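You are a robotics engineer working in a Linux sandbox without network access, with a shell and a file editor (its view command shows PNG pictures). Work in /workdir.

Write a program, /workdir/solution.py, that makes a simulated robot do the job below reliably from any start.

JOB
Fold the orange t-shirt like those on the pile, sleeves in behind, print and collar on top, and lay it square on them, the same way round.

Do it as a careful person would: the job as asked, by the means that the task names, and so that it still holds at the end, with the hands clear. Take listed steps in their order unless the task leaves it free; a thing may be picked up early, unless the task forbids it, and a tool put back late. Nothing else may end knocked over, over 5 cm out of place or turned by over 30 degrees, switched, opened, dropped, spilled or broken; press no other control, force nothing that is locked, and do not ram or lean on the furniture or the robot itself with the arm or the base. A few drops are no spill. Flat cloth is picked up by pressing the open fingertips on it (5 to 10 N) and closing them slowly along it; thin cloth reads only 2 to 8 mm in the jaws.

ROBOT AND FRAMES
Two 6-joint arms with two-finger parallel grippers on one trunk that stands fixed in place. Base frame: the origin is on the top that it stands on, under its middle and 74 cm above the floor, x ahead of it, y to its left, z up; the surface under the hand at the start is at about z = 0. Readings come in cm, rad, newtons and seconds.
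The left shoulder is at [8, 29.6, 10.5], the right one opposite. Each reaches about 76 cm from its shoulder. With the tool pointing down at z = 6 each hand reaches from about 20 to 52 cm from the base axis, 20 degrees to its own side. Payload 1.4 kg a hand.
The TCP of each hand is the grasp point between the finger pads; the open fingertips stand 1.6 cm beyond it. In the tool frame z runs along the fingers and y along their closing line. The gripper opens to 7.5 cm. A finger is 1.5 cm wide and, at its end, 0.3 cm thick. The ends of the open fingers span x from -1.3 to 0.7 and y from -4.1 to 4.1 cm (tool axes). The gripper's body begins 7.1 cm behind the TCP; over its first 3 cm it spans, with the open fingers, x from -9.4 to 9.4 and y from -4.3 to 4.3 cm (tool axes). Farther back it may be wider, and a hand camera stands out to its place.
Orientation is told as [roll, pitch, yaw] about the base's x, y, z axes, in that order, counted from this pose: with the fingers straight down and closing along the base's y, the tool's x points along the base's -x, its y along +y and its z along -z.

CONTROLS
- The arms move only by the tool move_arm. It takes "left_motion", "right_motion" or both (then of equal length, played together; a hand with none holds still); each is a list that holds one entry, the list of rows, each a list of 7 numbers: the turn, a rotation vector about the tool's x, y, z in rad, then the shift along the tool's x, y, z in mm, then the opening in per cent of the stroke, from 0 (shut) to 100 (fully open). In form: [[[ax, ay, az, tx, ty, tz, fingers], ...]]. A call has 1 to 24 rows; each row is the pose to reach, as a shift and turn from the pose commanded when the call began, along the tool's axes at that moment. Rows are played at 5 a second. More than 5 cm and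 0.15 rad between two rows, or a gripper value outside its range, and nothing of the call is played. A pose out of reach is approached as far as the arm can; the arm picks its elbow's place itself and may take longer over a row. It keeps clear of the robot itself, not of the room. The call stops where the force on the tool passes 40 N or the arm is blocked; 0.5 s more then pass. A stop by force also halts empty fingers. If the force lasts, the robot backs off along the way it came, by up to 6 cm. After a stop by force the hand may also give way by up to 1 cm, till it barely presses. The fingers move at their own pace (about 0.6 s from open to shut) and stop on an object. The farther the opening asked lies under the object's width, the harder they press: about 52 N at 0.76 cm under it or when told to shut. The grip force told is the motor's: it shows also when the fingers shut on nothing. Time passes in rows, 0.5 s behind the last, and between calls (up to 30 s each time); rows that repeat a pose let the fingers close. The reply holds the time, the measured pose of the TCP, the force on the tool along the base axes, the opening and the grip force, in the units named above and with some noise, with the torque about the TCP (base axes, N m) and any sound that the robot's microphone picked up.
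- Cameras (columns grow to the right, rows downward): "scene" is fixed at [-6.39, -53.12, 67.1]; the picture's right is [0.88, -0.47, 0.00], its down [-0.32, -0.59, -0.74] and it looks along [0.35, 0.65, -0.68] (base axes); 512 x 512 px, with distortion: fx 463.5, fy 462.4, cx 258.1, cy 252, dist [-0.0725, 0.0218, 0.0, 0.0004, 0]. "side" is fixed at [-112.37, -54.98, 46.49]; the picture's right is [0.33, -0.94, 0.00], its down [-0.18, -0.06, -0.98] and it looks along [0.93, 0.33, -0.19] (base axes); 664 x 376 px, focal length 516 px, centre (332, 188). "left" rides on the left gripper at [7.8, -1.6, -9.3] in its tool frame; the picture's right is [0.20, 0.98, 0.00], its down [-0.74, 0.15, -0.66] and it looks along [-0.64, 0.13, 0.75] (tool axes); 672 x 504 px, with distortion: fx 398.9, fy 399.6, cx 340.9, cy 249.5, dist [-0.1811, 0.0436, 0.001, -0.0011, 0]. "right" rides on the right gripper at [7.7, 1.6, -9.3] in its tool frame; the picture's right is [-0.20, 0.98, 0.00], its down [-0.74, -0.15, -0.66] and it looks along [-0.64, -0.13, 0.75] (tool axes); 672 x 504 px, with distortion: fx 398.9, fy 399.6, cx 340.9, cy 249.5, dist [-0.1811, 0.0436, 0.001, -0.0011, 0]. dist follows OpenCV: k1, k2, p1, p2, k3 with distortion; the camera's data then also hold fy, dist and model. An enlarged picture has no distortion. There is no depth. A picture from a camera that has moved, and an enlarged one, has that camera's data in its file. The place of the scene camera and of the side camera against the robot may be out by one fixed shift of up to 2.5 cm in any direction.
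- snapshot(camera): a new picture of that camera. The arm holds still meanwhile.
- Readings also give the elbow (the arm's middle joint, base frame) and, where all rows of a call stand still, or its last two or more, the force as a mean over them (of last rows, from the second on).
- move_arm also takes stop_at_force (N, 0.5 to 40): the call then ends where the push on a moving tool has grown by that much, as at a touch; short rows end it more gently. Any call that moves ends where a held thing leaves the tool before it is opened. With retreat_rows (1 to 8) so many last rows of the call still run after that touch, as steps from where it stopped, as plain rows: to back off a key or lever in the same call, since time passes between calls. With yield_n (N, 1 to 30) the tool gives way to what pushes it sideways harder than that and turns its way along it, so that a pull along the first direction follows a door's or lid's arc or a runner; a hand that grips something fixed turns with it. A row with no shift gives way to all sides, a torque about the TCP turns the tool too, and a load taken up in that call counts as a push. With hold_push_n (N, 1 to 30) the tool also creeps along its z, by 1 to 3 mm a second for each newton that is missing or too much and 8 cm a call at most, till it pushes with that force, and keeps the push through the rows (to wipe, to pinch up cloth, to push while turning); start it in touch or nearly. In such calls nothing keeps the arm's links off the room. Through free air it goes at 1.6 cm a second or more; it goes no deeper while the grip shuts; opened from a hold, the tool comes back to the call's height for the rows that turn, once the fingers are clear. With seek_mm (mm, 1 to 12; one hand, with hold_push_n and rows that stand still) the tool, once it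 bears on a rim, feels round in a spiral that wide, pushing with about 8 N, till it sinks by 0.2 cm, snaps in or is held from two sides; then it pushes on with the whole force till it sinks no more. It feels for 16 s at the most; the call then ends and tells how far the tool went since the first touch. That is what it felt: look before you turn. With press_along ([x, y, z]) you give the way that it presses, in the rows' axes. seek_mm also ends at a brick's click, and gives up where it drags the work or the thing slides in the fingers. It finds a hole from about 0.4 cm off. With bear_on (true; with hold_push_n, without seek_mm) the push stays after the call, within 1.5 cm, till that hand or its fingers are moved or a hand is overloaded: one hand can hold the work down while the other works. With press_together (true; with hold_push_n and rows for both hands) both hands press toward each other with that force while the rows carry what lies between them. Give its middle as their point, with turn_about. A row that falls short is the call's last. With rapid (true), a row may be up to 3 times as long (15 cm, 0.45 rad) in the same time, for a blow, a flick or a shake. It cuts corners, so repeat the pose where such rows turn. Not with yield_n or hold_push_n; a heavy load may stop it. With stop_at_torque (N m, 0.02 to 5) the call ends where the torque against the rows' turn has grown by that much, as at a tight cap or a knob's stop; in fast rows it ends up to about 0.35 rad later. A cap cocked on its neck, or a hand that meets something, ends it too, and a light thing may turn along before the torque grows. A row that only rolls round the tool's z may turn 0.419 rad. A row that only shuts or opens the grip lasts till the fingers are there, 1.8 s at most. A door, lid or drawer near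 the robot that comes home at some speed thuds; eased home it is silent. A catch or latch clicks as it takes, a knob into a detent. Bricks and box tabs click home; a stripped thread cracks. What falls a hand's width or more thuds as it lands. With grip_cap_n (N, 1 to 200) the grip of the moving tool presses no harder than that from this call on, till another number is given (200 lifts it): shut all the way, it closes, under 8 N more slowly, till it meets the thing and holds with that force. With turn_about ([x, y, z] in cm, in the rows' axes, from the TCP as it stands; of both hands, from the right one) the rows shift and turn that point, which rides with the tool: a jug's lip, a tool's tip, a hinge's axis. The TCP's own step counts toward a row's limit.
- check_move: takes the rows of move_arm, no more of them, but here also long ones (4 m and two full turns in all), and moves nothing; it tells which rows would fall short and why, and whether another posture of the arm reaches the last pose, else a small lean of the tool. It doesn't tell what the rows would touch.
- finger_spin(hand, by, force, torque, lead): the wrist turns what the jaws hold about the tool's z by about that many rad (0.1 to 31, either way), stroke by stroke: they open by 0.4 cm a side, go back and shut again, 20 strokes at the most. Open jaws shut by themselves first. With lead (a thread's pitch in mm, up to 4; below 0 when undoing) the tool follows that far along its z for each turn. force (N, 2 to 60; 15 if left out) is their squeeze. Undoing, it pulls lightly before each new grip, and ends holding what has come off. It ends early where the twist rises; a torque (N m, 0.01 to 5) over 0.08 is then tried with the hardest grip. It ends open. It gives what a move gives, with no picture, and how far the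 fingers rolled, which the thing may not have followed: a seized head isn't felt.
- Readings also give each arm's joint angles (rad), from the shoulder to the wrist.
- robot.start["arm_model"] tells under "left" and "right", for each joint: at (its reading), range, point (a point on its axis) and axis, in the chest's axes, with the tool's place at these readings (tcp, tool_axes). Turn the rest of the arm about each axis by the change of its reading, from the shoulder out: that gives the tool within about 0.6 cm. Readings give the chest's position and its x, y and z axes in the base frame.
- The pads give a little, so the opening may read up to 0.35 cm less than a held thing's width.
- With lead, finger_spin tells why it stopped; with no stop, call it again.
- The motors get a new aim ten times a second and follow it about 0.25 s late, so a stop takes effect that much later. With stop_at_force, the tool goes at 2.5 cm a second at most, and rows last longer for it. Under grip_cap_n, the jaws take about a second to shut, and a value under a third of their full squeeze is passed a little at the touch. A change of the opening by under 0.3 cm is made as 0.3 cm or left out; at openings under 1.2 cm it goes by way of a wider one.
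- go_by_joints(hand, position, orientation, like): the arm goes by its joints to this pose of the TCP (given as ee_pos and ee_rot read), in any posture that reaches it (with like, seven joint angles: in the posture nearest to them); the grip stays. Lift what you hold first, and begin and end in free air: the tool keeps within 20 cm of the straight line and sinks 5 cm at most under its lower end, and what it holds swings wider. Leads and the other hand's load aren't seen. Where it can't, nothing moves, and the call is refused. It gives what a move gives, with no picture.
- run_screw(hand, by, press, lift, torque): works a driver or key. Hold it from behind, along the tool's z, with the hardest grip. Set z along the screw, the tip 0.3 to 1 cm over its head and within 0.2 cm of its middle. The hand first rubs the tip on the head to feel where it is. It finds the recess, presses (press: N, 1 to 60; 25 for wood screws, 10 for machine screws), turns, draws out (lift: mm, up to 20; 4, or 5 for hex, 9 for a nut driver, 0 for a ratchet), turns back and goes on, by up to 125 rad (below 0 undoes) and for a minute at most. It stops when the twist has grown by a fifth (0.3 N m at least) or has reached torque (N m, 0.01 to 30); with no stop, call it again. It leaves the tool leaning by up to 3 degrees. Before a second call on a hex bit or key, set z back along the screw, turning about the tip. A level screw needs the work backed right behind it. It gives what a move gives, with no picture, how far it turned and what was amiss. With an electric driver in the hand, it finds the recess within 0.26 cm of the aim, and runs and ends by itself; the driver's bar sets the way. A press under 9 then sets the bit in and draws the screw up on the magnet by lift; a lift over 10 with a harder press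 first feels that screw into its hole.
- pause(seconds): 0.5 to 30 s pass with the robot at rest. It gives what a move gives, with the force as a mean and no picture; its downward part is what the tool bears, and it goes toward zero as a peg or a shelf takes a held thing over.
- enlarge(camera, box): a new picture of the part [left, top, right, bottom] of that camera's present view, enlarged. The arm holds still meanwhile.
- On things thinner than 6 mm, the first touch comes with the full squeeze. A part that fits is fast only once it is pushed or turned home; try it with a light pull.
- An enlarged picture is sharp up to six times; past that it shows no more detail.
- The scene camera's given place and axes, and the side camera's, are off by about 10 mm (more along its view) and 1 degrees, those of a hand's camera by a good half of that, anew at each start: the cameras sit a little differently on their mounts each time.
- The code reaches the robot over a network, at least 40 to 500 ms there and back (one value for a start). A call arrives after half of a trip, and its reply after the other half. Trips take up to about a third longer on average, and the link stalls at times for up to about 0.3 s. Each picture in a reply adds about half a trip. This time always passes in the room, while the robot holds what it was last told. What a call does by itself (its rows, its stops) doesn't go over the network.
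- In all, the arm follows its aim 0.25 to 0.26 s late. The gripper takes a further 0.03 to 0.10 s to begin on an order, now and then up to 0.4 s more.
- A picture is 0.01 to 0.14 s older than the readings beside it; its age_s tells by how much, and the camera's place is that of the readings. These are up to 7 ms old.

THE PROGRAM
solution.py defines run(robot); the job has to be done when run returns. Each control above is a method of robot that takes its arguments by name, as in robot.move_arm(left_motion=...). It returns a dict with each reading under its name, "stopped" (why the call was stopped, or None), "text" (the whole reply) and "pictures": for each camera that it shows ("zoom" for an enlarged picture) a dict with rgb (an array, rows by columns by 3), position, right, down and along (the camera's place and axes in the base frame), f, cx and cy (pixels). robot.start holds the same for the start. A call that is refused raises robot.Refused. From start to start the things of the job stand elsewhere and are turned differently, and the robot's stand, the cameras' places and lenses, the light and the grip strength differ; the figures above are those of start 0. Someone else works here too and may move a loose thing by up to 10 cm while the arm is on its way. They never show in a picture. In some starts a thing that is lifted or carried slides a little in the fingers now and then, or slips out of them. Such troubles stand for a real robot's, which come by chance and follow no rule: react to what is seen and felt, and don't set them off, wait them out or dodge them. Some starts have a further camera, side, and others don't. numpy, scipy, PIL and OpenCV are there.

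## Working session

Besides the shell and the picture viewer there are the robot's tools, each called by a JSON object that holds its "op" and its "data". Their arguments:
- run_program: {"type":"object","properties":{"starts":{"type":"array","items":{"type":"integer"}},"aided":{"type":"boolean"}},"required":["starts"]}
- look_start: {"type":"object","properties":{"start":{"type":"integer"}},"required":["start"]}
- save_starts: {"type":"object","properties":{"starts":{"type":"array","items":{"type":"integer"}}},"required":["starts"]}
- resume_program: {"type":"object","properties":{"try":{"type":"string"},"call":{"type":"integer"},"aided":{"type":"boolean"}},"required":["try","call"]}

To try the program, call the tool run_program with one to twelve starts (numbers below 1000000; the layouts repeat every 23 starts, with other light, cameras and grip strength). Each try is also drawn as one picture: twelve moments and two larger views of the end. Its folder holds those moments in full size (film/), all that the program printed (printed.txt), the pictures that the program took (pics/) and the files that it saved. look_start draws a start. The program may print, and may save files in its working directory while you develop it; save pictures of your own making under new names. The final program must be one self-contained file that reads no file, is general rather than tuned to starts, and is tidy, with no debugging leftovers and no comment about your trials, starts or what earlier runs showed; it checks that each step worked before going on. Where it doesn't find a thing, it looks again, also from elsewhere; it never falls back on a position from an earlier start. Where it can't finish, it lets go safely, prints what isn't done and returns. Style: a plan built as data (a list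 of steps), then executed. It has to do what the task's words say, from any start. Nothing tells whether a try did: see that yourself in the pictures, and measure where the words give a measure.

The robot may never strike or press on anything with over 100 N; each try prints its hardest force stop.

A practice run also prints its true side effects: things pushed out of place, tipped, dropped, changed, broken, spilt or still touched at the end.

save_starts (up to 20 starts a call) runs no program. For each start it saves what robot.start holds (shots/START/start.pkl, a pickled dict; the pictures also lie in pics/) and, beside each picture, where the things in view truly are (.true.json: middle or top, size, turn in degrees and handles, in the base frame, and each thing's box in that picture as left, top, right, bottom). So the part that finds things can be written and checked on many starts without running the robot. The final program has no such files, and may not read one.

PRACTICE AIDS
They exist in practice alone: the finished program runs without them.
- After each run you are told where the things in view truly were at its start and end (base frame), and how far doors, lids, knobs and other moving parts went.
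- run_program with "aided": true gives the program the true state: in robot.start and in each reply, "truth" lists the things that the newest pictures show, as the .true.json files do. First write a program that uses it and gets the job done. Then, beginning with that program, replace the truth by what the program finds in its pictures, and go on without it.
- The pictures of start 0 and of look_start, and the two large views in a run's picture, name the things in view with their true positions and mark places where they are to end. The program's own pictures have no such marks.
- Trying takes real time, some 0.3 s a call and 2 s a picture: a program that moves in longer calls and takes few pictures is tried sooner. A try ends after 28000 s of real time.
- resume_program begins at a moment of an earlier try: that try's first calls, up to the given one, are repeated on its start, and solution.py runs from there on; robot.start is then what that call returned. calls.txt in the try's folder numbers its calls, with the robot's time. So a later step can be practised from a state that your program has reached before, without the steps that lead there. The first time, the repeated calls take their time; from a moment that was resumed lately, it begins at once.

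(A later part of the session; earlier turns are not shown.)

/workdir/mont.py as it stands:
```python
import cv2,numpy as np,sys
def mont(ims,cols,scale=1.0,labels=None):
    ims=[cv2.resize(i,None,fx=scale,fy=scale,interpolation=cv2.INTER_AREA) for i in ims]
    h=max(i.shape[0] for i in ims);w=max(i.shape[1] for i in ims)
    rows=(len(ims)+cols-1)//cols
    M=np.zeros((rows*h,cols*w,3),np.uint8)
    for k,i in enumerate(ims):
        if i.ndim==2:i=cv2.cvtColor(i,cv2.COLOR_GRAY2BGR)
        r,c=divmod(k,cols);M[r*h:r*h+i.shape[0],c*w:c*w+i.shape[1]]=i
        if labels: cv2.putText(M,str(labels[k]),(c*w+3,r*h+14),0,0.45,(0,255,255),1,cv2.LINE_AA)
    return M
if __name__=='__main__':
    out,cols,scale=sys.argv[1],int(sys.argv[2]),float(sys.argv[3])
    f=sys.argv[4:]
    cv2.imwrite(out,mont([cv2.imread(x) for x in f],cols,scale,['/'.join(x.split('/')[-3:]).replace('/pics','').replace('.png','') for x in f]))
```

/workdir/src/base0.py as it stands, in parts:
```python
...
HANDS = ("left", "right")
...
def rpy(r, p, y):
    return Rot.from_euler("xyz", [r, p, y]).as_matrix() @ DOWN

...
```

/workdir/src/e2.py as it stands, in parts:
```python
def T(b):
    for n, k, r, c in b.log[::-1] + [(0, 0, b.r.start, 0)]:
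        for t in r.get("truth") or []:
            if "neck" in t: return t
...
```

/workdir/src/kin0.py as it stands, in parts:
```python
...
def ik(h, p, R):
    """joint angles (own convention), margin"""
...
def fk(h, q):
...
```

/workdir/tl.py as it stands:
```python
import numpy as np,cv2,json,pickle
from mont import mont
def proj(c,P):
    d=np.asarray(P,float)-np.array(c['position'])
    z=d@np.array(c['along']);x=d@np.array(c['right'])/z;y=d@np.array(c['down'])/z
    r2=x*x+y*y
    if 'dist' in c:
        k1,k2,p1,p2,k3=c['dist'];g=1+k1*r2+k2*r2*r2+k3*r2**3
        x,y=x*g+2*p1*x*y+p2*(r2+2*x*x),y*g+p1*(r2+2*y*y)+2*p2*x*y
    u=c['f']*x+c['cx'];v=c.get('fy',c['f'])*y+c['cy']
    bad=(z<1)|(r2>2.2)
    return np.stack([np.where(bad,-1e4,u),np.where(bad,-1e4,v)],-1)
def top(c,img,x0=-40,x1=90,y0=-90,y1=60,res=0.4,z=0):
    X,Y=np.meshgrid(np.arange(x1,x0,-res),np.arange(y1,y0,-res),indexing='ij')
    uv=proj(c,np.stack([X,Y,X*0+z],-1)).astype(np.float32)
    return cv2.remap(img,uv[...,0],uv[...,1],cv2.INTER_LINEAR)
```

View /workdir/v/a.png

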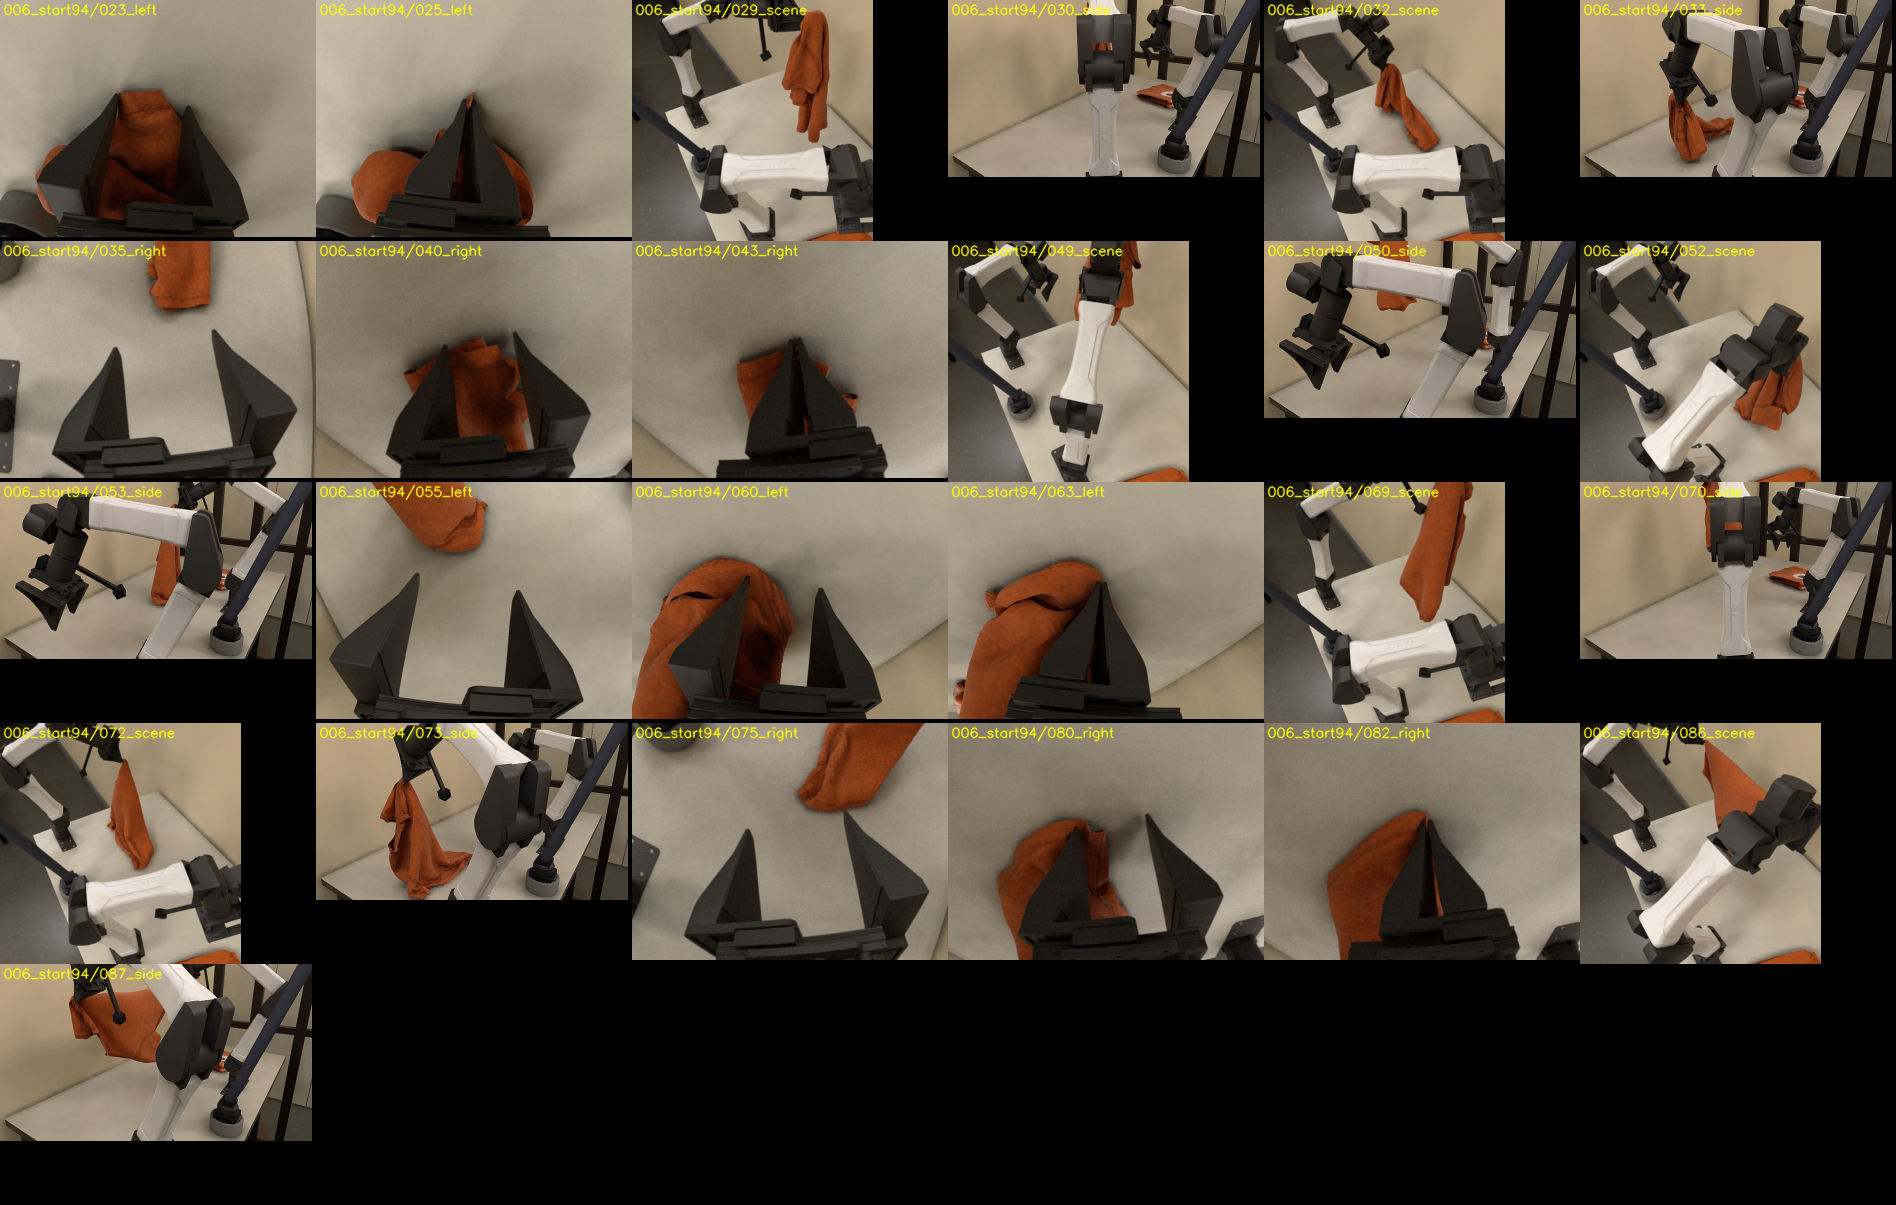

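```bash
cd /workdir; python3 mont.py v/a.png 4 0.7 $(for r in runs/006*; do ls $r/pics/*.png | tail -n 2; done); cat > tr.py <<'E'
import pickle,sys,numpy as np
for R in sys.argv[1:]:
    L=pickle.load(open(R+'/log.pkl','rb'));print(R)
    for i,(n,k,r,c) in enumerate(L):
        if n=='snapshot' and k['camera']=='scene' or (n=='move_arm' and r['stopped']):
            t=[t for t in r.get('truth',[]) if 'neck' in t]
            p=[x[2] for x in L[:i+1] if 'left_ee_pos' in x[2]][-1]
            f=lambda v:' '.join('(%d,%d,%d)'%tuple(np.round(x)) for x in v)
            print(i+1,p['t'],'L',f([p['left_ee_pos']]),p['left_width'],'R',f([p['right_ee_pos']]),p['right_width'],'|',f(t[0]['own_corners']+[t[0]['neck']]) if t else '',r['stopped'] or '')
E
python3 tr.py runs/006*
```

```text
runs/006_start25
23 48.6 L (31,-6,53) 0.4 R (25,-41,22) 7.5 | (39,-9,11) (34,-12,15) (26,-8,38) (30,-7,31) (33,-8,53) 
26 54.0 L (30,22,23) 0.38 R (25,-41,22) 7.5 | (35,-4,0) (31,-6,0) (26,18,6) (32,16,0) (32,22,22) 
40 82.3 L (26,38,22) 7.49 R (32,1,67) 0.45 | (43,-3,48) (33,3,68) (35,-4,35) (36,0,24) (26,9,29) 
43 87.8 L (26,38,22) 7.49 R (31,-23,37) 0.43 | (32,-30,14) (33,-22,36) (29,-24,2) (32,-19,0) (32,-9,0) 
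57 114.8 L (30,-1,67) 0.0 R (26,-38,22) 7.5 | (31,-33,0) (33,-25,6) (30,-25,0) (32,-19,0) (31,-11,0) 
60 120.2 L (31,23,37) 0.0 R (26,-38,22) 7.5 | (31,-33,0) (33,-25,6) (30,-25,0) (32,-19,0) (31,-11,0) 
72 143.9 L (32,26,43) 0.0 R (32,-27,42) 0.06 | (34,-27,40) (38,-32,7) (32,-30,0) (35,-27,0) (32,-13,0) 
runs/006_start48
23 46.7 L (31,-6,54) 0.43 R (25,-42,22) 7.49 | (39,-8,11) (37,-13,16) (27,-8,38) (30,-9,31) (34,-7,53) 
26 51.1 L (31,22,23) 0.43 R (25,-42,22) 7.49 | (34,-3,0) (32,-6,0) (26,22,6) (30,16,0) (32,22,22) 
40 75.5 L (26,38,22) 7.45 R (32,1,67) 0.32 | (42,0,46) (32,3,67) (36,1,33) (39,4,24) (28,9,28) 
43 79.9 L (26,38,22) 7.45 R (31,-23,37) 0.32 | (34,-32,13) (32,-22,35) (39,-21,0) (40,-14,0) (28,-13,1) 
57 104.1 L (31,-1,66) 0.22 R (26,-38,22) 7.49 | (39,-9,35) (30,-12,23) (36,-1,31) (37,-1,63) (37,-2,58) 
60 108.4 L (31,23,36) 0.18 R (26,-38,22) 7.49 | (39,25,2) (27,8,1) (29,21,1) (34,27,30) (36,24,25) 
72 126.5 L (32,26,41) 0.18 R (33,-26,43) 0.22 | (36,-4,20) (33,-26,42) (28,-4,19) (36,28,36) (34,20,30) 
runs/006_start71
23 43.3 L (31,-6,54) 0.38 R (25,-41,22) 7.49 | (39,-7,12) (38,-13,16) (27,-7,38) (30,-9,31) (34,-7,53) 
26 48.0 L (31,22,23) 0.38 R (25,-41,22) 7.49 | (35,-2,0) (36,-8,1) (25,18,6) (30,17,1) (32,22,21) 
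40 78.8 L (26,38,21) 7.49 R (32,1,67) 0.28 | (35,-4,46) (32,2,65) (39,-1,32) (41,1,22) (29,8,26) 
43 83.6 L (26,38,21) 7.49 R (31,-23,37) 0.28 | (31,-26,12) (30,-23,34) (36,-24,0) (44,-12,0) (30,-6,1) 
57 112.4 L (33,-1,67) 0.24 R (26,-38,22) 7.49 | (36,-9,23) (30,-8,25) (31,2,48) (43,0,44) (35,-1,66) 
60 117.2 L (32,23,37) 0.24 R (26,-38,22) 7.49 | (37,4,0) (29,7,2) (26,20,17) (40,22,12) (32,24,36) 
72 137.9 L (33,26,42) 0.24 R (32,-26,43) 0.21 | (35,-25,40) (31,-11,18) (33,17,22) (40,5,27) (34,26,41) 
runs/006_start94
23 40.7 L (31,-6,54) 0.4 R (24,-41,22) 7.5 | (37,-9,11) (36,-13,15) (26,-7,38) (29,-10,31) (33,-7,53) 
26 45.1 L (31,21,23) 0.37 R (24,-41,22) 7.5 | (35,-5,0) (33,-7,0) (26,19,5) (32,18,0) (32,21,21) 
40 74.4 L (26,38,21) 7.5 R (33,1,67) 0.35 | (42,-2,48) (32,2,68) (39,-5,38) (38,1,27) (26,2,31) 
43 78.8 L (26,38,21) 7.5 R (31,-24,37) 0.35 | (35,-30,15) (32,-23,36) (33,-30,6) (37,-21,0) (28,-19,0) 
57 102.9 L (32,-3,66) 0.18 R (26,-38,22) 7.48 | (37,-11,28) (28,-12,16) (38,0,26) (41,-2,58) (40,-3,52) 
60 107.5 L (31,22,37) 0.18 R (26,-38,22) 7.48 | (42,14,0) (26,-2,1) (31,21,0) (37,27,25) (33,25,20) 
72 126.3 L (33,24,42) 0.18 R (33,-27,42) 0.22 | (40,-8,16) (34,-27,42) (28,-6,14) (36,22,30) (34,18,27) 
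```

View /workdir/v/a.png

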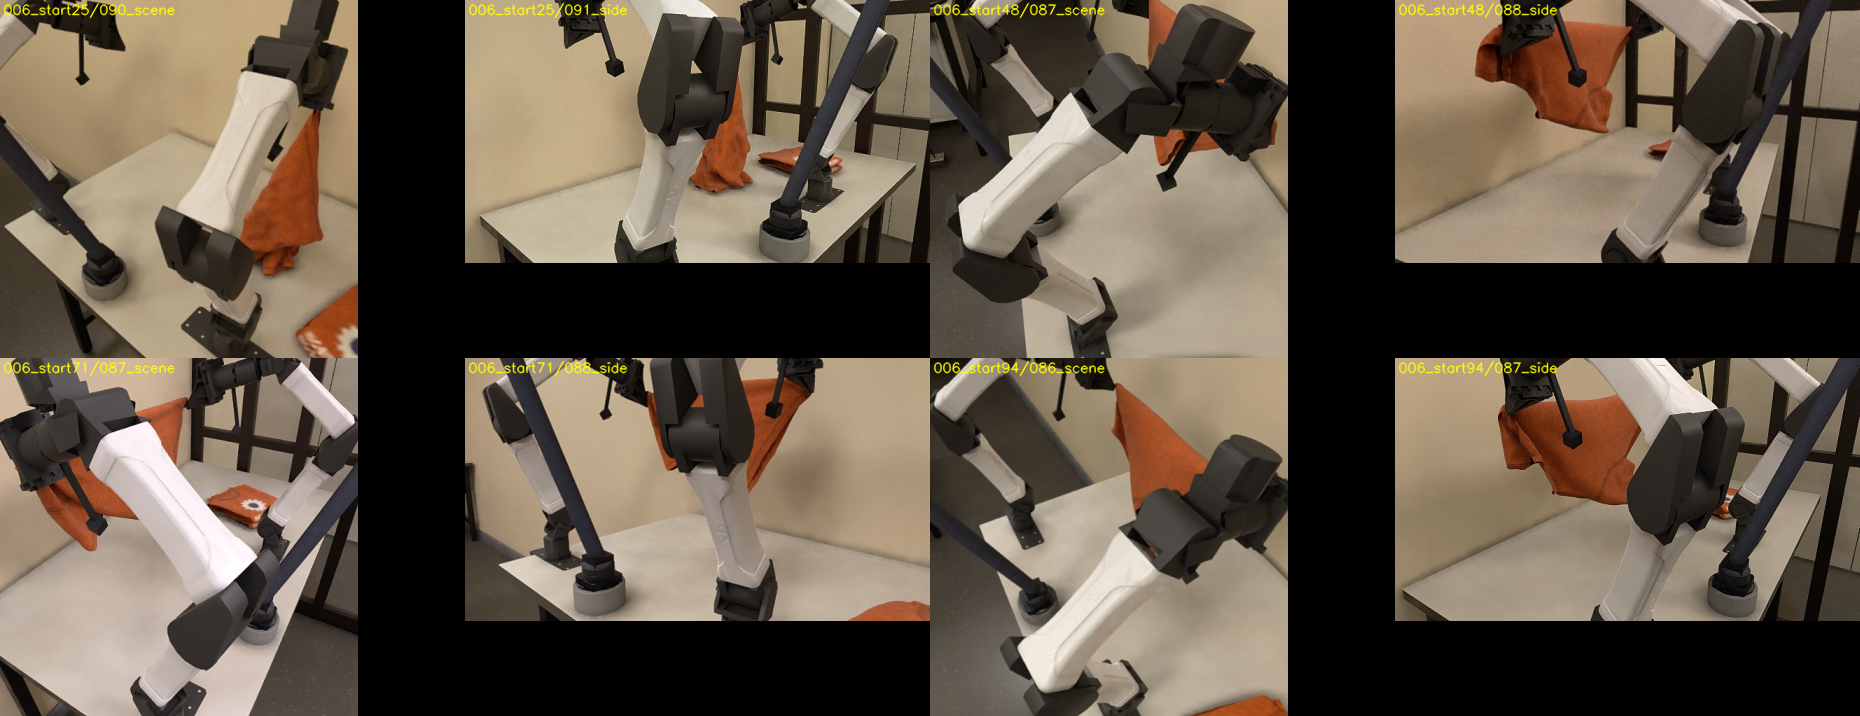

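```bash
cd /workdir; grep "^#" runs/006_start25/printed.txt | cut -d' ' -f1-4 | tr '\n' ';'; ls runs/006_start94/film; python3 -c "
import cv2;print(cv2.imread('runs/006_start94/film.png').shape, cv2.imread('runs/006_start94/film/'+sorted(__import__('os').listdir('runs/006_start94/film'))[3]).shape)"
```

```text
#0 start t=0.0 real=0;#1 view t=5.6 real=3;#4 view t=12.7 real=10;#5 view t=16.9 real=13;#8 view t=20.9 real=17;#11 view t=24.6 real=22;#14 park t=29.9 real=27;#15 over t=33.8 real=29;#16 down t=35.6 real=31;#17 press t=37.9 real=42;#19 pinch t=41.8 real=62;#21 up t=43.8 real=75;#22 lift t=48.6 real=101;#25 lay t=54.0 real=133;#28 view t=58.9 real=160;#30 over t=64.9 real=194;#31 down t=66.7 real=204;#32 press t=68.4 real=213;#34 pinch t=72.2 real=236;#36 up t=74.2 real=249;#37 level t=77.1 real=264;#38 let go t=79.0;#39 lift t=82.3 real=314;#42 lay t=87.8 real=398;#45 view t=92.2 real=427;#47 over t=97.0 real=448;#48 down t=98.8 real=456;#49 press t=100.5 real=463;#51 pinch t=104.2 real=479;#53 up t=106.2 real=490;#54 level t=109.1 real=503;#55 let go t=111.5;#56 lift t=114.8 real=523;#59 lay t=120.2 real=528;#62 view t=126.6 real=533;#64 over t=130.3 real=537;#65 down t=132.0 real=540;#66 press t=133.8 real=550;#68 pinch t=137.4 real=575;#70 up t=139.4 real=587;#71 spread t=143.9 real=608;00_0s.png
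01_12s.png
02_25s.png
03_41s.png
04_45s.png
05_66s.png
06_75s.png
07_87s.png
08_100s.png
09_108s.png
10_123s.png
11_127s.png
(1000, 1280, 3) (400, 640, 3)
```

View /workdir/runs/006_start94/film.png

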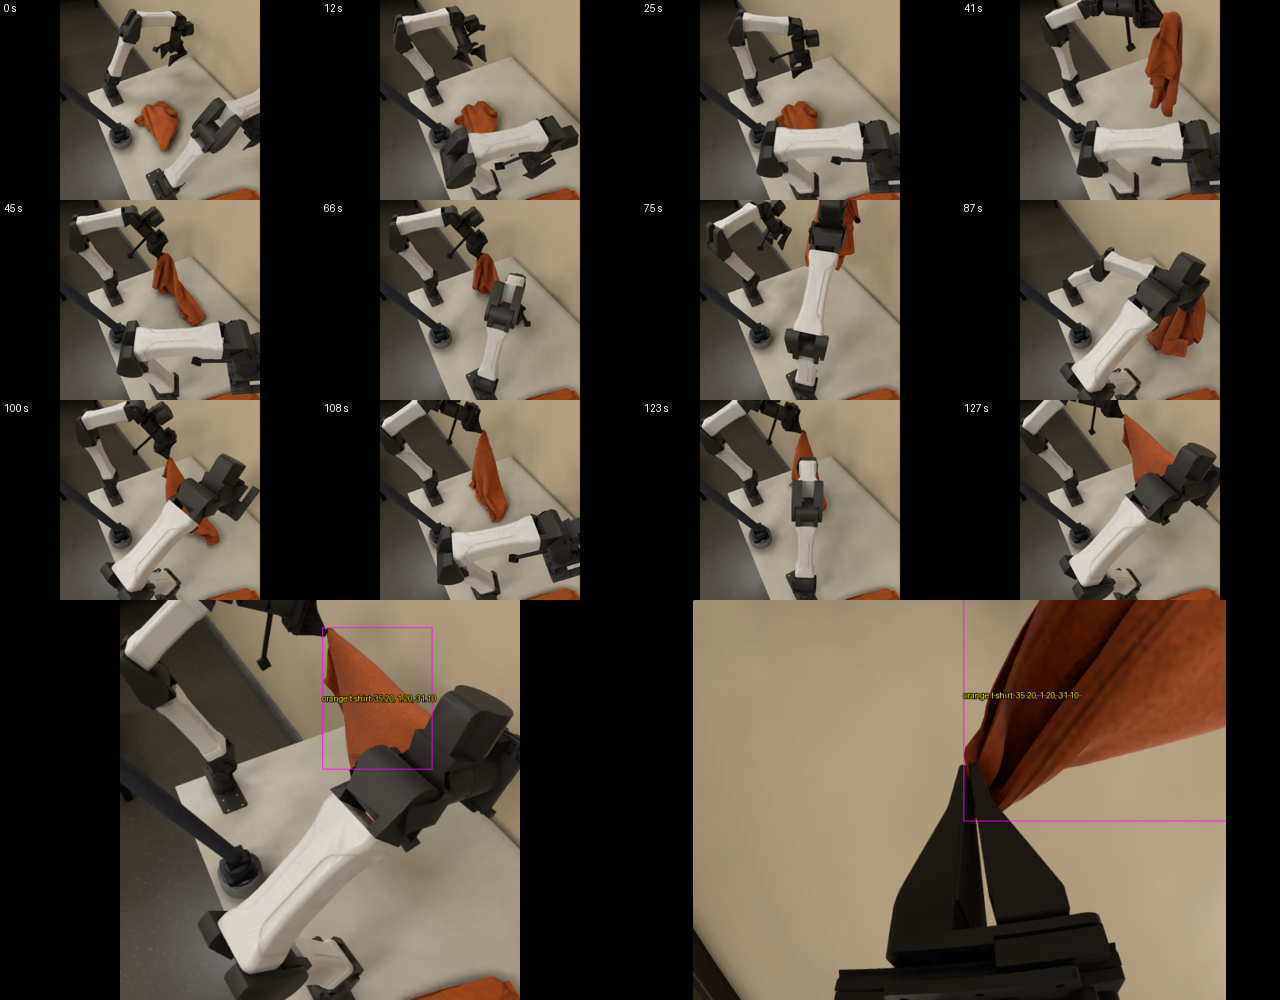

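```bash
cd /workdir; cat > cal0.py <<'E'
from tl import *
import sys
def overlay(c,pile):
    im=c['rgb'][...,::-1].copy()
    a=np.linspace(0,6.29,40)
    shapes=[np.c_[5*np.cos(a),5*np.sin(a),0*a]]
    def rect(cx,cy,z,w,h,yaw):
        P=np.array([[-1,-1],[1,-1],[1,1],[-1,1],[-1,-1]])*[w/2,h/2]
        P=np.concatenate([np.linspace(P[i],P[i+1],10) for i in range(4)])
        t=np.radians(yaw);P=P@np.array([[np.cos(t),np.sin(t)],[-np.sin(t),np.cos(t)]])+[cx,cy]
        return np.c_[P,np.full(len(P),z)]
    shapes+=[rect(6,30,0.5,7.2,20,0),rect(6,-30,0.5,7.2,20,0),rect(pile[0],pile[1],3.8,21.5,24.4,pile[2])]
    for s in shapes:
        uv=proj(c,s);uv=uv[uv[:,0]>-5000]
        for p in uv: cv2.circle(im,tuple(np.round(p).astype(int)),2,(0,255,0),-1)
    for p in proj(c,np.array([[14.4, -15.5, 1.6], [25.2, -7.9, 4.3], [28.3, 10.7, 0.2], [9.4, 6.4, 0.8]])): cv2.circle(im,tuple(np.round(p).astype(int)),4,(255,255,0),-1)
    return im
ims=[]
for R in ['runs/006_start25','runs/006_start94']:
    L=pickle.load(open(R+'/log.pkl','rb'))
    cs=[r['pictures'][k['camera']] for n,k,r,c in L if n=='snapshot'][:8]
    ims+=[overlay(c,(23.3,-51.9,-107)) for c in cs]
cv2.imwrite('v/a.png',mont(ims,4,0.65))
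E
python3 cal0.py
```

```text
(no output)
```

View /workdir/v/a.png

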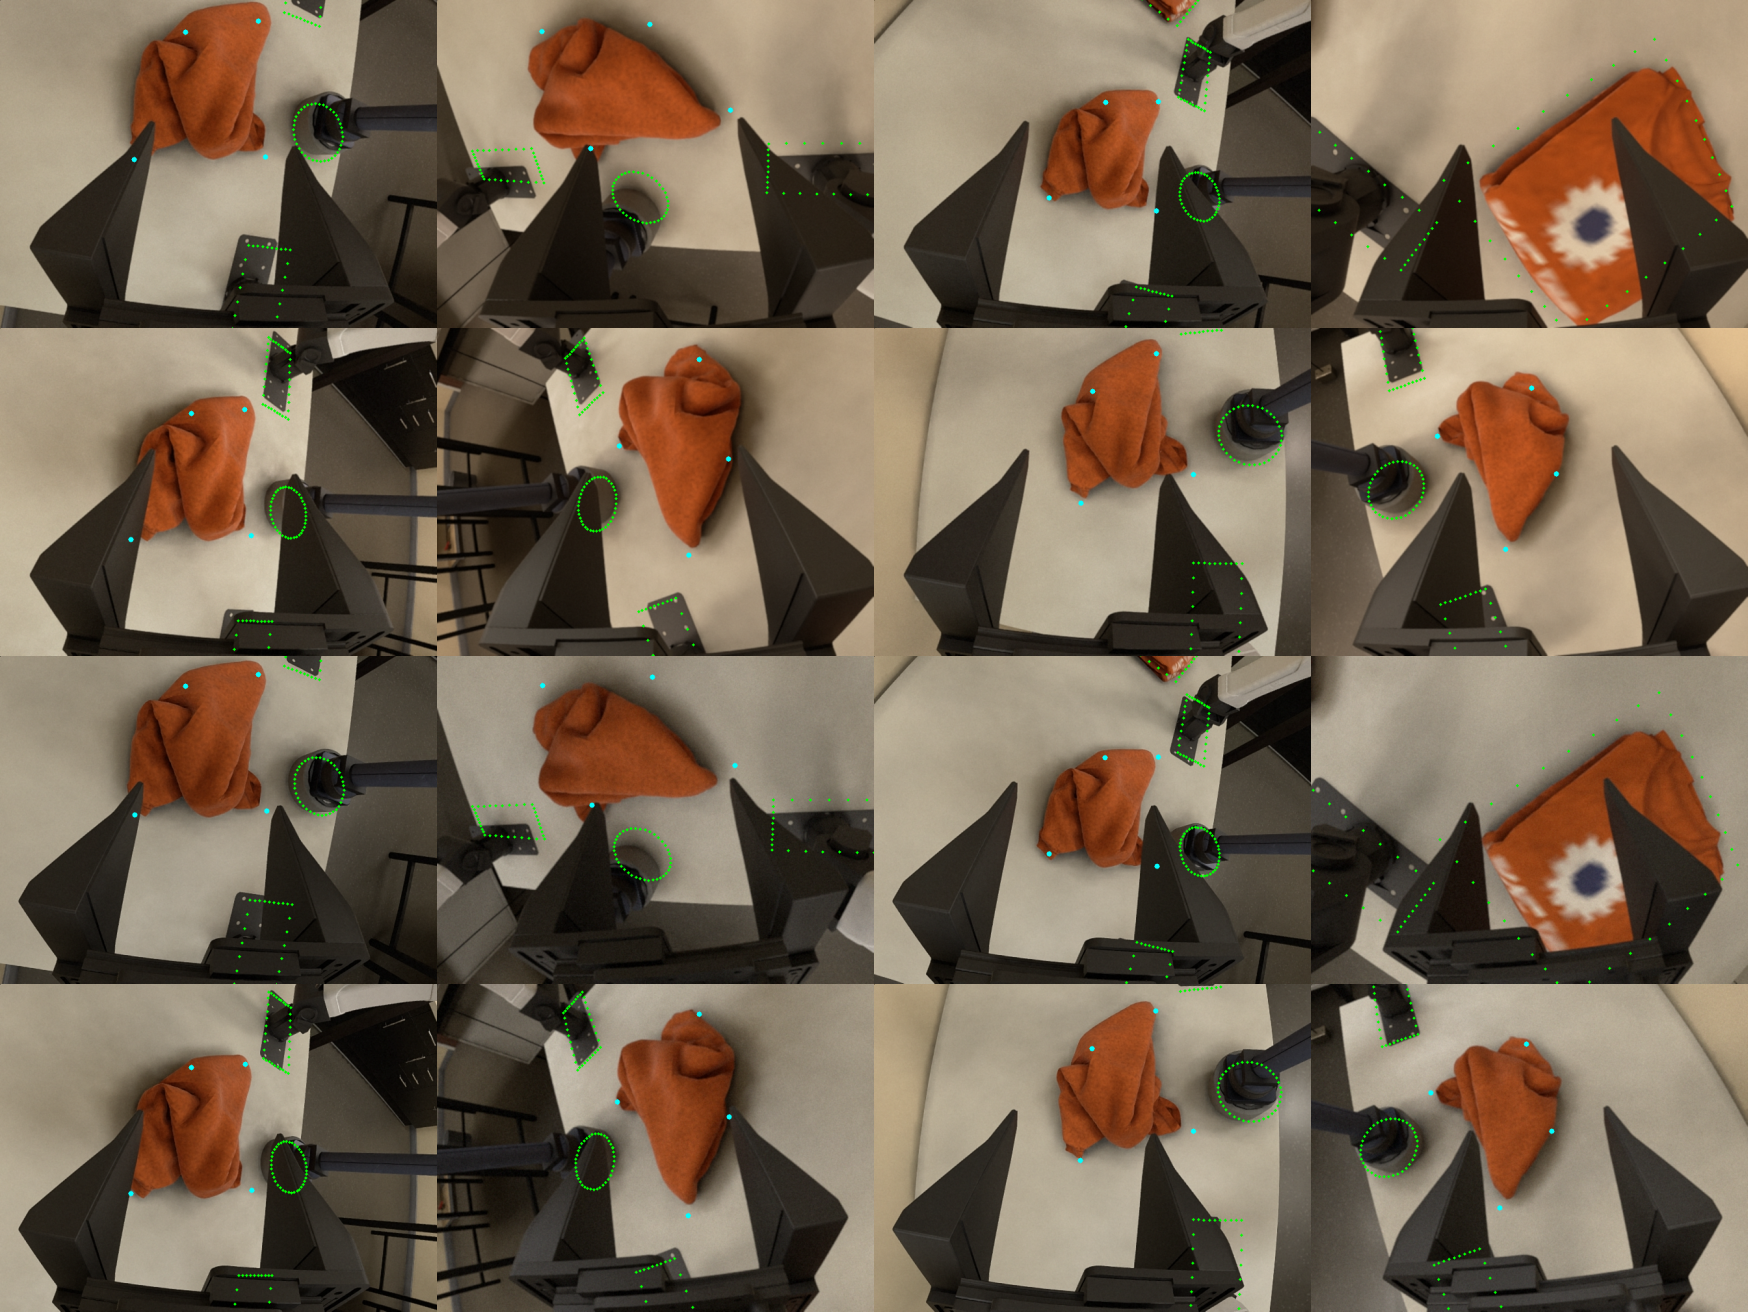

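```bash
cd /workdir; cat src/base0.py src/kin0.py > k0.py; cat > an1.py <<'E'
from k0 import *
import glob
np.set_printoptions(precision=3,suppress=True,linewidth=200)
def jac(h,q):
    p,R=fk(h,q);J=np.zeros((6,6))
    for j in range(6):
        d=q.copy();d[j]+=1e-5;p2,R2=fk(h,d)
        J[:3,j]=(p2-p)/100/1e-5;J[3:,j]=Rot.from_matrix(R2@R.T).as_rotvec()/1e-5
    return J
A=[];B=[]
for R in sorted(glob.glob('runs/006*')):
    L=pickle.load(open(R+'/log.pkl','rb'))
    for h in HANDS:
        prev=None
        for n,k,r,c in L:
            if n!='move_arm' or h+'_motion' not in k: continue
            if 'hold_push_n' in k: break
            p,Rm=np.array(r[h+'_ee_pos']),rpy(*r[h+'_ee_rot'])
            q=ik(h,p,Rm)[0];qc=ik(h,*c[h])[0]
            tau=jac(h,q).T@np.r_[r[h+'_force'],r[h+'_ft_torque']]
            if prev is not None and R[-2:] in('25','94'): print(R[-2:],h[0],(qc-prev).round(1),((qc-q)*1000).round(),tau.round(2))
            A.append(qc-q);B.append(tau);prev=qc
A=np.array(A);B=np.array(B)
for j in range(6): print(j,np.polyfit(A[:,j],B[:,j],1),np.corrcoef(A[:,j],B[:,j])[0,1])
E
python3 an1.py
```

```text
25 l [-0.2  0.1 -0.1  0.  -0.1  0. ] [ -8.  11. -23.   6. -19.  11.] [1.08 0.22 1.36 0.58 0.48 0.12]
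25 l [-0.1  0.1 -0.1  0.  -0.1  0. ] [-13.  10. -16.   1. -27.  13.] [1.35 0.24 1.61 0.67 0.69 0.15]
25 l [ 0.2  0.3  0.1 -0.1 -0.  -0.1] [  8.  16.   8. -11. -20. -18.] [-0.41 -0.64 -0.88 -0.15 -0.32  0.03]
25 l [ 0.1 -0.8  0.1 -0.   0.3  0.3] [  3. -12.  22. -21.  27.  25.] [-0.41 -0.3  -0.63 -0.03 -0.13 -0.2 ]
25 l [ 0.2  0.7 -0.2 -0.1  0.7  1.7] [  5.   2. -10. -13.  16.  35.] [-0.37  0.87  2.22  1.18  0.17 -0.02]
25 l [ 0.5  0.2 -0.  -0.  -0.   1.3] [  9.  16. -16.  -9.  12.  35.] [-0.17  0.63  2.1   1.44 -0.18 -0.31]
25 l [ 0.   0.1  0.2 -0.3  0.   0. ] [  9.  13.  11. -30.  13.  10.] [ 0.02 -0.49 -0.35  0.12 -0.03 -0.09]
25 r [-1.6  0.2  0.1 -0.   0.5  1.6] [ -9.  16.  12. -14.  20.  29.] [ 0.27 -0.3  -0.62  0.15  0.23  0.02]
25 r [-1.1  0.1  0.1 -0.   0.3  1.1] [ -6.   8.  20. -18.  24.  30.] [ 0.21 -0.35 -0.5   0.25  0.33  0.02]
25 r [ 1.2 -0.1 -0.   0.1  0.4  1.1] [ 3. -9. -6.  7. 30. 41.] [-0.19  0.51  0.68 -0.2  -0.7  -0.03]
25 r [-0.  -0.5 -0.1  0.  -0.1 -0.1] [ -9.   2. -27.   3. -22. -21.] [ 0.25  0.3   0.94  0.3  -0.19  0.04]
25 r [-0.5  0.4 -0.3 -0.2 -0.9 -1.8] [ -3.   5. -19. -19. -21. -23.] [0.25 0.77 2.27 1.32 0.24 0.16]
25 r [0.4 0.5 0.1 0.1 0.9 1.1] [ 4.  8. 16. 13. 27. 25.] [-0.4  -0.58 -0.92 -0.24  0.21 -0.07]
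25 r [ 1.   0.3 -0.4 -0.1 -0.9 -1.8] [  5.  14. -15. -11. -20. -24.] [-0.42  1.04  2.85  1.98  0.12  0.32]
25 r [ 0.   0.1  0.2 -0.3 -0.   0. ] [  1.   9.  14. -28. -12. -15.] [-0.38 -0.86 -0.71  0.03 -0.17  0.01]
94 l [-0.2  0.1 -0.1  0.  -0.1  0. ] [ -2.   5. -15.  -6. -22. -12.] [1.18 0.21 1.44 0.64 0.51 0.12]
94 l [-0.1  0.1 -0.1  0.  -0.1  0. ] [ -6.   7. -15.  -4. -22.   1.] [1.36 0.12 1.3  0.54 0.55 0.16]
94 l [ 0.2  0.3  0.1 -0.1 -0.  -0.1] [ 11.  15.   6. -11. -21. -21.] [-0.3  -0.45 -0.42 -0.05 -0.05  0.09]
94 l [ 0.1 -0.8  0.1 -0.   0.3  0.3] [ -5.  -4.  15. -12.  20.  33.] [-0.17 -0.52 -1.07 -0.08 -0.45 -0.23]
94 l [ 0.2  0.7 -0.2 -0.1  0.7  1.7] [  7.  15. -23. -11.  23.  42.] [-0.43  0.87  2.25  1.23  0.22  0.02]
94 l [ 0.5  0.2 -0.  -0.  -0.   1.3] [  4.  14. -16. -10.   9.  35.] [-0.73  0.7   2.18  1.42  0.11 -0.29]
94 l [ 0.   0.1  0.2 -0.3  0.   0. ] [  3.  17.  12. -29.   9.  13.] [-0.14 -0.64 -0.42  0.15  0.06 -0.14]
94 r [-1.6  0.2  0.1 -0.   0.5  1.6] [ -6.   4.  16. -17.  20.  34.] [ 0.13 -0.28 -0.57  0.21  0.14  0.02]
94 r [-1.1  0.1  0.1 -0.   0.3  1.1] [ -5.   6.  16. -15.  24.  35.] [-0.1  -0.32 -0.74  0.06  0.2   0.04]
94 r [ 1.2 -0.1 -0.   0.1  0.4  1.1] [-12.  -5. -11.  27.  31.  18.] [-0.06  0.25  0.71 -0.05 -0.7  -0.11]
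94 r [-0.  -0.5 -0.1  0.  -0.1 -0.1] [ -6.   1. -21.  10. -23. -18.] [ 0.27  0.24  0.91  0.25 -0.21 -0.02]
94 r [-0.5  0.4 -0.3 -0.2 -0.9 -1.8] [ -5.  10. -23. -24. -25. -41.] [0.52 0.82 2.13 1.25 0.46 0.18]
94 r [ 0.4  0.6 -0.   0.2  0.9  1. ] [  6.  24. -31.  24.  40.  31.] [ 1.16  0.05  1.56  0.64 -0.67 -0.4 ]
94 r [ 0.9  0.2 -0.4 -0.1 -0.9 -1.8] [  7.  22. -18. -12. -17. -18.] [-0.62  0.77  3.12  2.52  0.04  0.39]
94 r [-0.   0.1  0.2 -0.3  0.   0. ] [  3.  20.   5. -29. -13. -14.] [-0.42 -0.83 -0.54  0.14 -0.19  0.08]
0 [-49.008   0.09 ] -0.6085598674582428
1 [-0.819  0.013] -0.015574941219689822
2 [-74.557   0.337] -0.9052990096728917
3 [-10.298   0.292] -0.19373002632637737
4 [-3.755  0.013] -0.26540272710947954
5 [-2.922  0.015] -0.5396668585498534
```

```bash
cd /workdir; cat > src/p1_body.py <<'E'
"""Unfold a crumpled t-shirt, fold it like those on the pile and lay it on them."""
import itertools

import cv2
import numpy as np
from scipy import ndimage, optimize
from scipy.spatial.transform import Rotation

# ---------------------------------------------------------------- the robot's body
# Lengths are in cm, angles in rad. Joints: yaw, shoulder, elbow, wrist pitch, wrist yaw, roll.

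HANDS = ("left", "right")
OTHER = {"left": "right", "right": "left"}
SIDE = {"left": 1.0, "right": -1.0}
ARM_BASE = {hand: np.array([6.0, 30.0 * SIDE[hand]]) for hand in HANDS}
SHOULDER_OUT, SHOULDER_UP = 2.0, 10.5
UPPER_ARM, FOREARM, WRIST_LINK, FOREARM_BEND = 26.4, 25.22, 7.39, 0.2398
WRIST_IN_TOOL = np.array([-4.4, 0.0, -16.63])
JOINT_LOW = {"left": np.array([-3.019, -1.536, 0.035, -1.536, -1.536, -2.059]),
             "right": np.array([-2.583, -1.536, 0.035, -1.536, -1.536, -2.059])}
JOINT_HIGH = {"left": np.array([2.583, 2.059, 3.054, 1.536, 1.536, 2.059]),
              "right": np.array([3.019, 2.059, 3.054, 1.536, 1.536, 2.059])}
JOINT_STIFFNESS = np.array([80.0, 80.0, 80.0, 10.0, 10.0, 10.0])
JOINT_FRICTION = np.array([0.006, 0.008, 0.015, 0.014, 0.019, 0.022])
JOINT_DROOP = np.array([0.0, 0.006, -0.002, -0.003, 0.0, 0.0])
STROKE, FINGER_BEYOND = 7.5, 1.6
TOOL_DOWN = np.diag([-1.0, 1.0, -1.0])
UP = np.array([0.0, 0.0, 1.0])

# Balls that cover the hand: centre in the tool's axes, radius, share of the opening added to y.
HAND_BALLS = np.array([
    [-0.3, 0.3, 0.6, 1.0, 0.5], [-0.3, -0.3, 0.6, 1.0, -0.5],
    [-1.5, 1.0, -2.5, 1.8, 0.5], [-1.5, -1.0, -2.5, 1.8, -0.5],
    [-3.2, 1.3, -6.0, 2.6, 0.5], [-3.2, -1.3, -6.0, 2.6, -0.5],
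    [-4.4, 0.0, -9.5, 4.8, 0.0], [-4.4, 0.0, -13.0, 3.5, 0.0], [-4.4, 0.0, -16.6, 3.8, 0.0],
    [7.8, 0.0, -9.6, 3.0, 0.0], [3.0, 0.0, -11.5, 2.0, 0.0]])
ARM_RADII = np.array([4.0, 4.3, 3.8, 3.8, 4.2, 5.5, 5.5, 4.3, 4.3, 5.0, 5.0])
RADII = np.concatenate([HAND_BALLS[:, 3], ARM_RADII])
TRUNK_BALLS = np.array([[0, 0, 2, 5.6], [0, 0, 7, 4.8]]
                       + [[-0.42 * (z - 8), 0, z, 2.8] for z in range(12, 60, 4)]
                       + [[-21, 0, 62, 4.0], [-18, 0, 70, 9.0]], float)


def unit(v):
    return v / np.linalg.norm(v, axis=-1, keepdims=True)


def heading(angle):
    return np.stack([np.cos(angle), np.sin(angle)], -1)


def bearing(v):
    return np.arctan2(v[..., 1], v[..., 0])


def wrap(angle):
    return (angle + np.pi) % (2 * np.pi) - np.pi


def at_height(xy, z):
    xy = np.asarray(xy, float)[..., :2]
    return np.concatenate([xy, np.broadcast_to(z, xy.shape[:-1])[..., None]], -1)


def spin(axis, angle):
    """Rotation matrices about the x, y or z axis (0, 1, 2) for any array of angles."""
    angle = np.asarray(angle, float)
    i, j = (axis + 1) % 3, (axis + 2) % 3
    matrix = np.zeros(angle.shape + (3, 3))
    matrix[..., axis, axis] = 1.0
    matrix[..., i, i] = matrix[..., j, j] = np.cos(angle)
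    matrix[..., j, i] = np.sin(angle)
    matrix[..., i, j] = -np.sin(angle)
    return matrix


def angle_between(first, second):
    return np.arccos(np.clip(((first * second).sum((-1, -2)) - 1) / 2, -1, 1))


def joints_for(hand, position, axes):
    """The joint angles for a tool pose, and how far they stay from their limits."""
    wrist = np.asarray(position, float) + axes @ WRIST_IN_TOOL
    out = wrist[..., :2] - ARM_BASE[hand]
    yaw = bearing(out)
    local = spin(2, -yaw) @ axes
    pitch = np.arctan2(local[..., 0, 2], local[..., 2, 2]) % (2 * np.pi)
    swing = np.arcsin(np.clip(local[..., 1, 2], -1, 1))
    across = local[..., 0, :] * np.cos(pitch)[..., None] - local[..., 2, :] * np.sin(pitch)[..., None]
    roll = np.arctan2(-across[..., 1], across[..., 0])
    ahead = np.linalg.norm(out, axis=-1) - SHOULDER_OUT - WRIST_LINK * np.sin(pitch)
    above = wrist[..., 2] - SHOULDER_UP - WRIST_LINK * np.cos(pitch)
    stretch = (ahead ** 2 + above ** 2 - UPPER_ARM ** 2 - FOREARM ** 2) / (2 * UPPER_ARM * FOREARM)
    bend = np.arccos(np.clip(stretch, -1, 1))
    shoulder = np.arctan2(ahead, above) - np.arctan2(FOREARM * np.sin(bend),
                                                     UPPER_ARM + FOREARM * np.cos(bend))
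    elbow = bend + FOREARM_BEND
    joints = np.stack([yaw, shoulder, elbow, pitch - shoulder - elbow, swing, roll], -1)
    slack = np.minimum(joints - JOINT_LOW[hand], JOINT_HIGH[hand] - joints).min(-1)
    return joints, np.minimum(slack, 0.96 - stretch)


def arm_points(hand, joints):
    """The shoulder, elbow, both wrist joints, and the direction for a pitch in the arm's plane."""
    outward = at_height(heading(joints[..., 0]), 0.0)

    def along(pitch):
        return outward * np.sin(pitch)[..., None] + UP * np.cos(pitch)[..., None]

    pitches = np.cumsum(joints[..., 1:4], -1)
    shoulder = at_height(ARM_BASE[hand], SHOULDER_UP) + SHOULDER_OUT * outward
    elbow = shoulder + UPPER_ARM * along(pitches[..., 0])
    knuckle = elbow + FOREARM * along(pitches[..., 1] - FOREARM_BEND)
    return shoulder, elbow, knuckle, knuckle + WRIST_LINK * along(pitches[..., 2]), along


def pose_of(hand, joints):
    """The tool's position and axes for joint angles."""
    axes = (spin(2, joints[..., 0]) @ spin(1, joints[..., 1:4].sum(-1))
            @ spin(0, -joints[..., 4]) @ spin(2, joints[..., 5]))
    return arm_points(hand, joints)[3] - axes @ WRIST_IN_TOOL, axes


def balls_of(hand, joints, opening=STROKE):
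    """The centres of the balls (see RADII) that cover the hand and the arm."""
    position, axes = pose_of(hand, joints)
    local = HAND_BALLS[:, :3] + np.outer(HAND_BALLS[:, 4] * opening, [0, 1, 0])
    shoulder, elbow, knuckle, wrist, along = arm_points(hand, joints)
    crook = elbow + 6.0 * along(joints[..., 1:3].sum(-1) - np.pi / 2)
    arm = [wrist + 5.5 * along(joints[..., 1:4].sum(-1) - np.pi / 2)]
    arm += [knuckle + (crook - knuckle) * share for share in (0, 0.25, 0.5, 0.75, 1)]
    arm += [elbow + (shoulder - elbow) * share for share in (0, 0.33, 0.66, 1)]
    arm += [shoulder * 0 + at_height(ARM_BASE[hand], 3.0)]
    return np.concatenate([position[..., None, :] + local @ np.swapaxes(axes, -1, -2),
                           np.stack(arm, -2)], -2)


def gap(balls, radii, others, other_radii):
    """The smallest distance between two sets of balls."""
    square = ((balls ** 2).sum(-1)[..., :, None] + (others ** 2).sum(-1)[..., None, :]
              - 2 * balls @ np.swapaxes(others, -1, -2))
    return (np.sqrt(np.maximum(square, 0)) - radii[:, None] - other_radii).min((-1, -2))


def push_offset(hand, joints, force):
    """How far the soft joints have to be commanded past their place to push with a force (N)."""
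    steps = pose_of(hand, joints + 1e-4 * np.eye(6))[0] - pose_of(hand, joints)[0]
    return steps @ force / 1e-4 / 100 / JOINT_STIFFNESS
E
cp src/p1_body.py k1.py; python3 - <<'E'
from k1 import *
from tl import *
ims=[]
for i,c in [(13,'scene'),(3,'side'),(12,'side'),(15,'side')]:
    s=pickle.load(open(f'shots/{i}/start.pkl','rb'));cam=s['pictures'][c]
    im=cv2.resize(cam['rgb'][...,::-1].copy(),None,fx=1.4,fy=1.4)
    B=[TRUNK_BALLS]
    for h in HANDS:
        R=Rotation.from_euler('xyz',s[h+'_ee_rot']).as_matrix()@TOOL_DOWN
        q,m=joints_for(h,s[h+'_ee_pos'],R); assert np.abs(pose_of(h,q)[1]-R).max()<1e-6
        B.append(np.c_[balls_of(h,q),RADII])
    B=np.concatenate(B)
    for b,uv in zip(B,proj(cam,B[:,:3])):
        d=(b[:3]-cam['position'])@cam['along']
        if d>5: cv2.circle(im,tuple((uv*1.4).astype(int)),int(1.4*b[3]*cam['f']/d),(0,255,0),1)
    ims.append(im)
cv2.imwrite('v/a.png',mont(ims,2))
E
```

```text
(no output)
```

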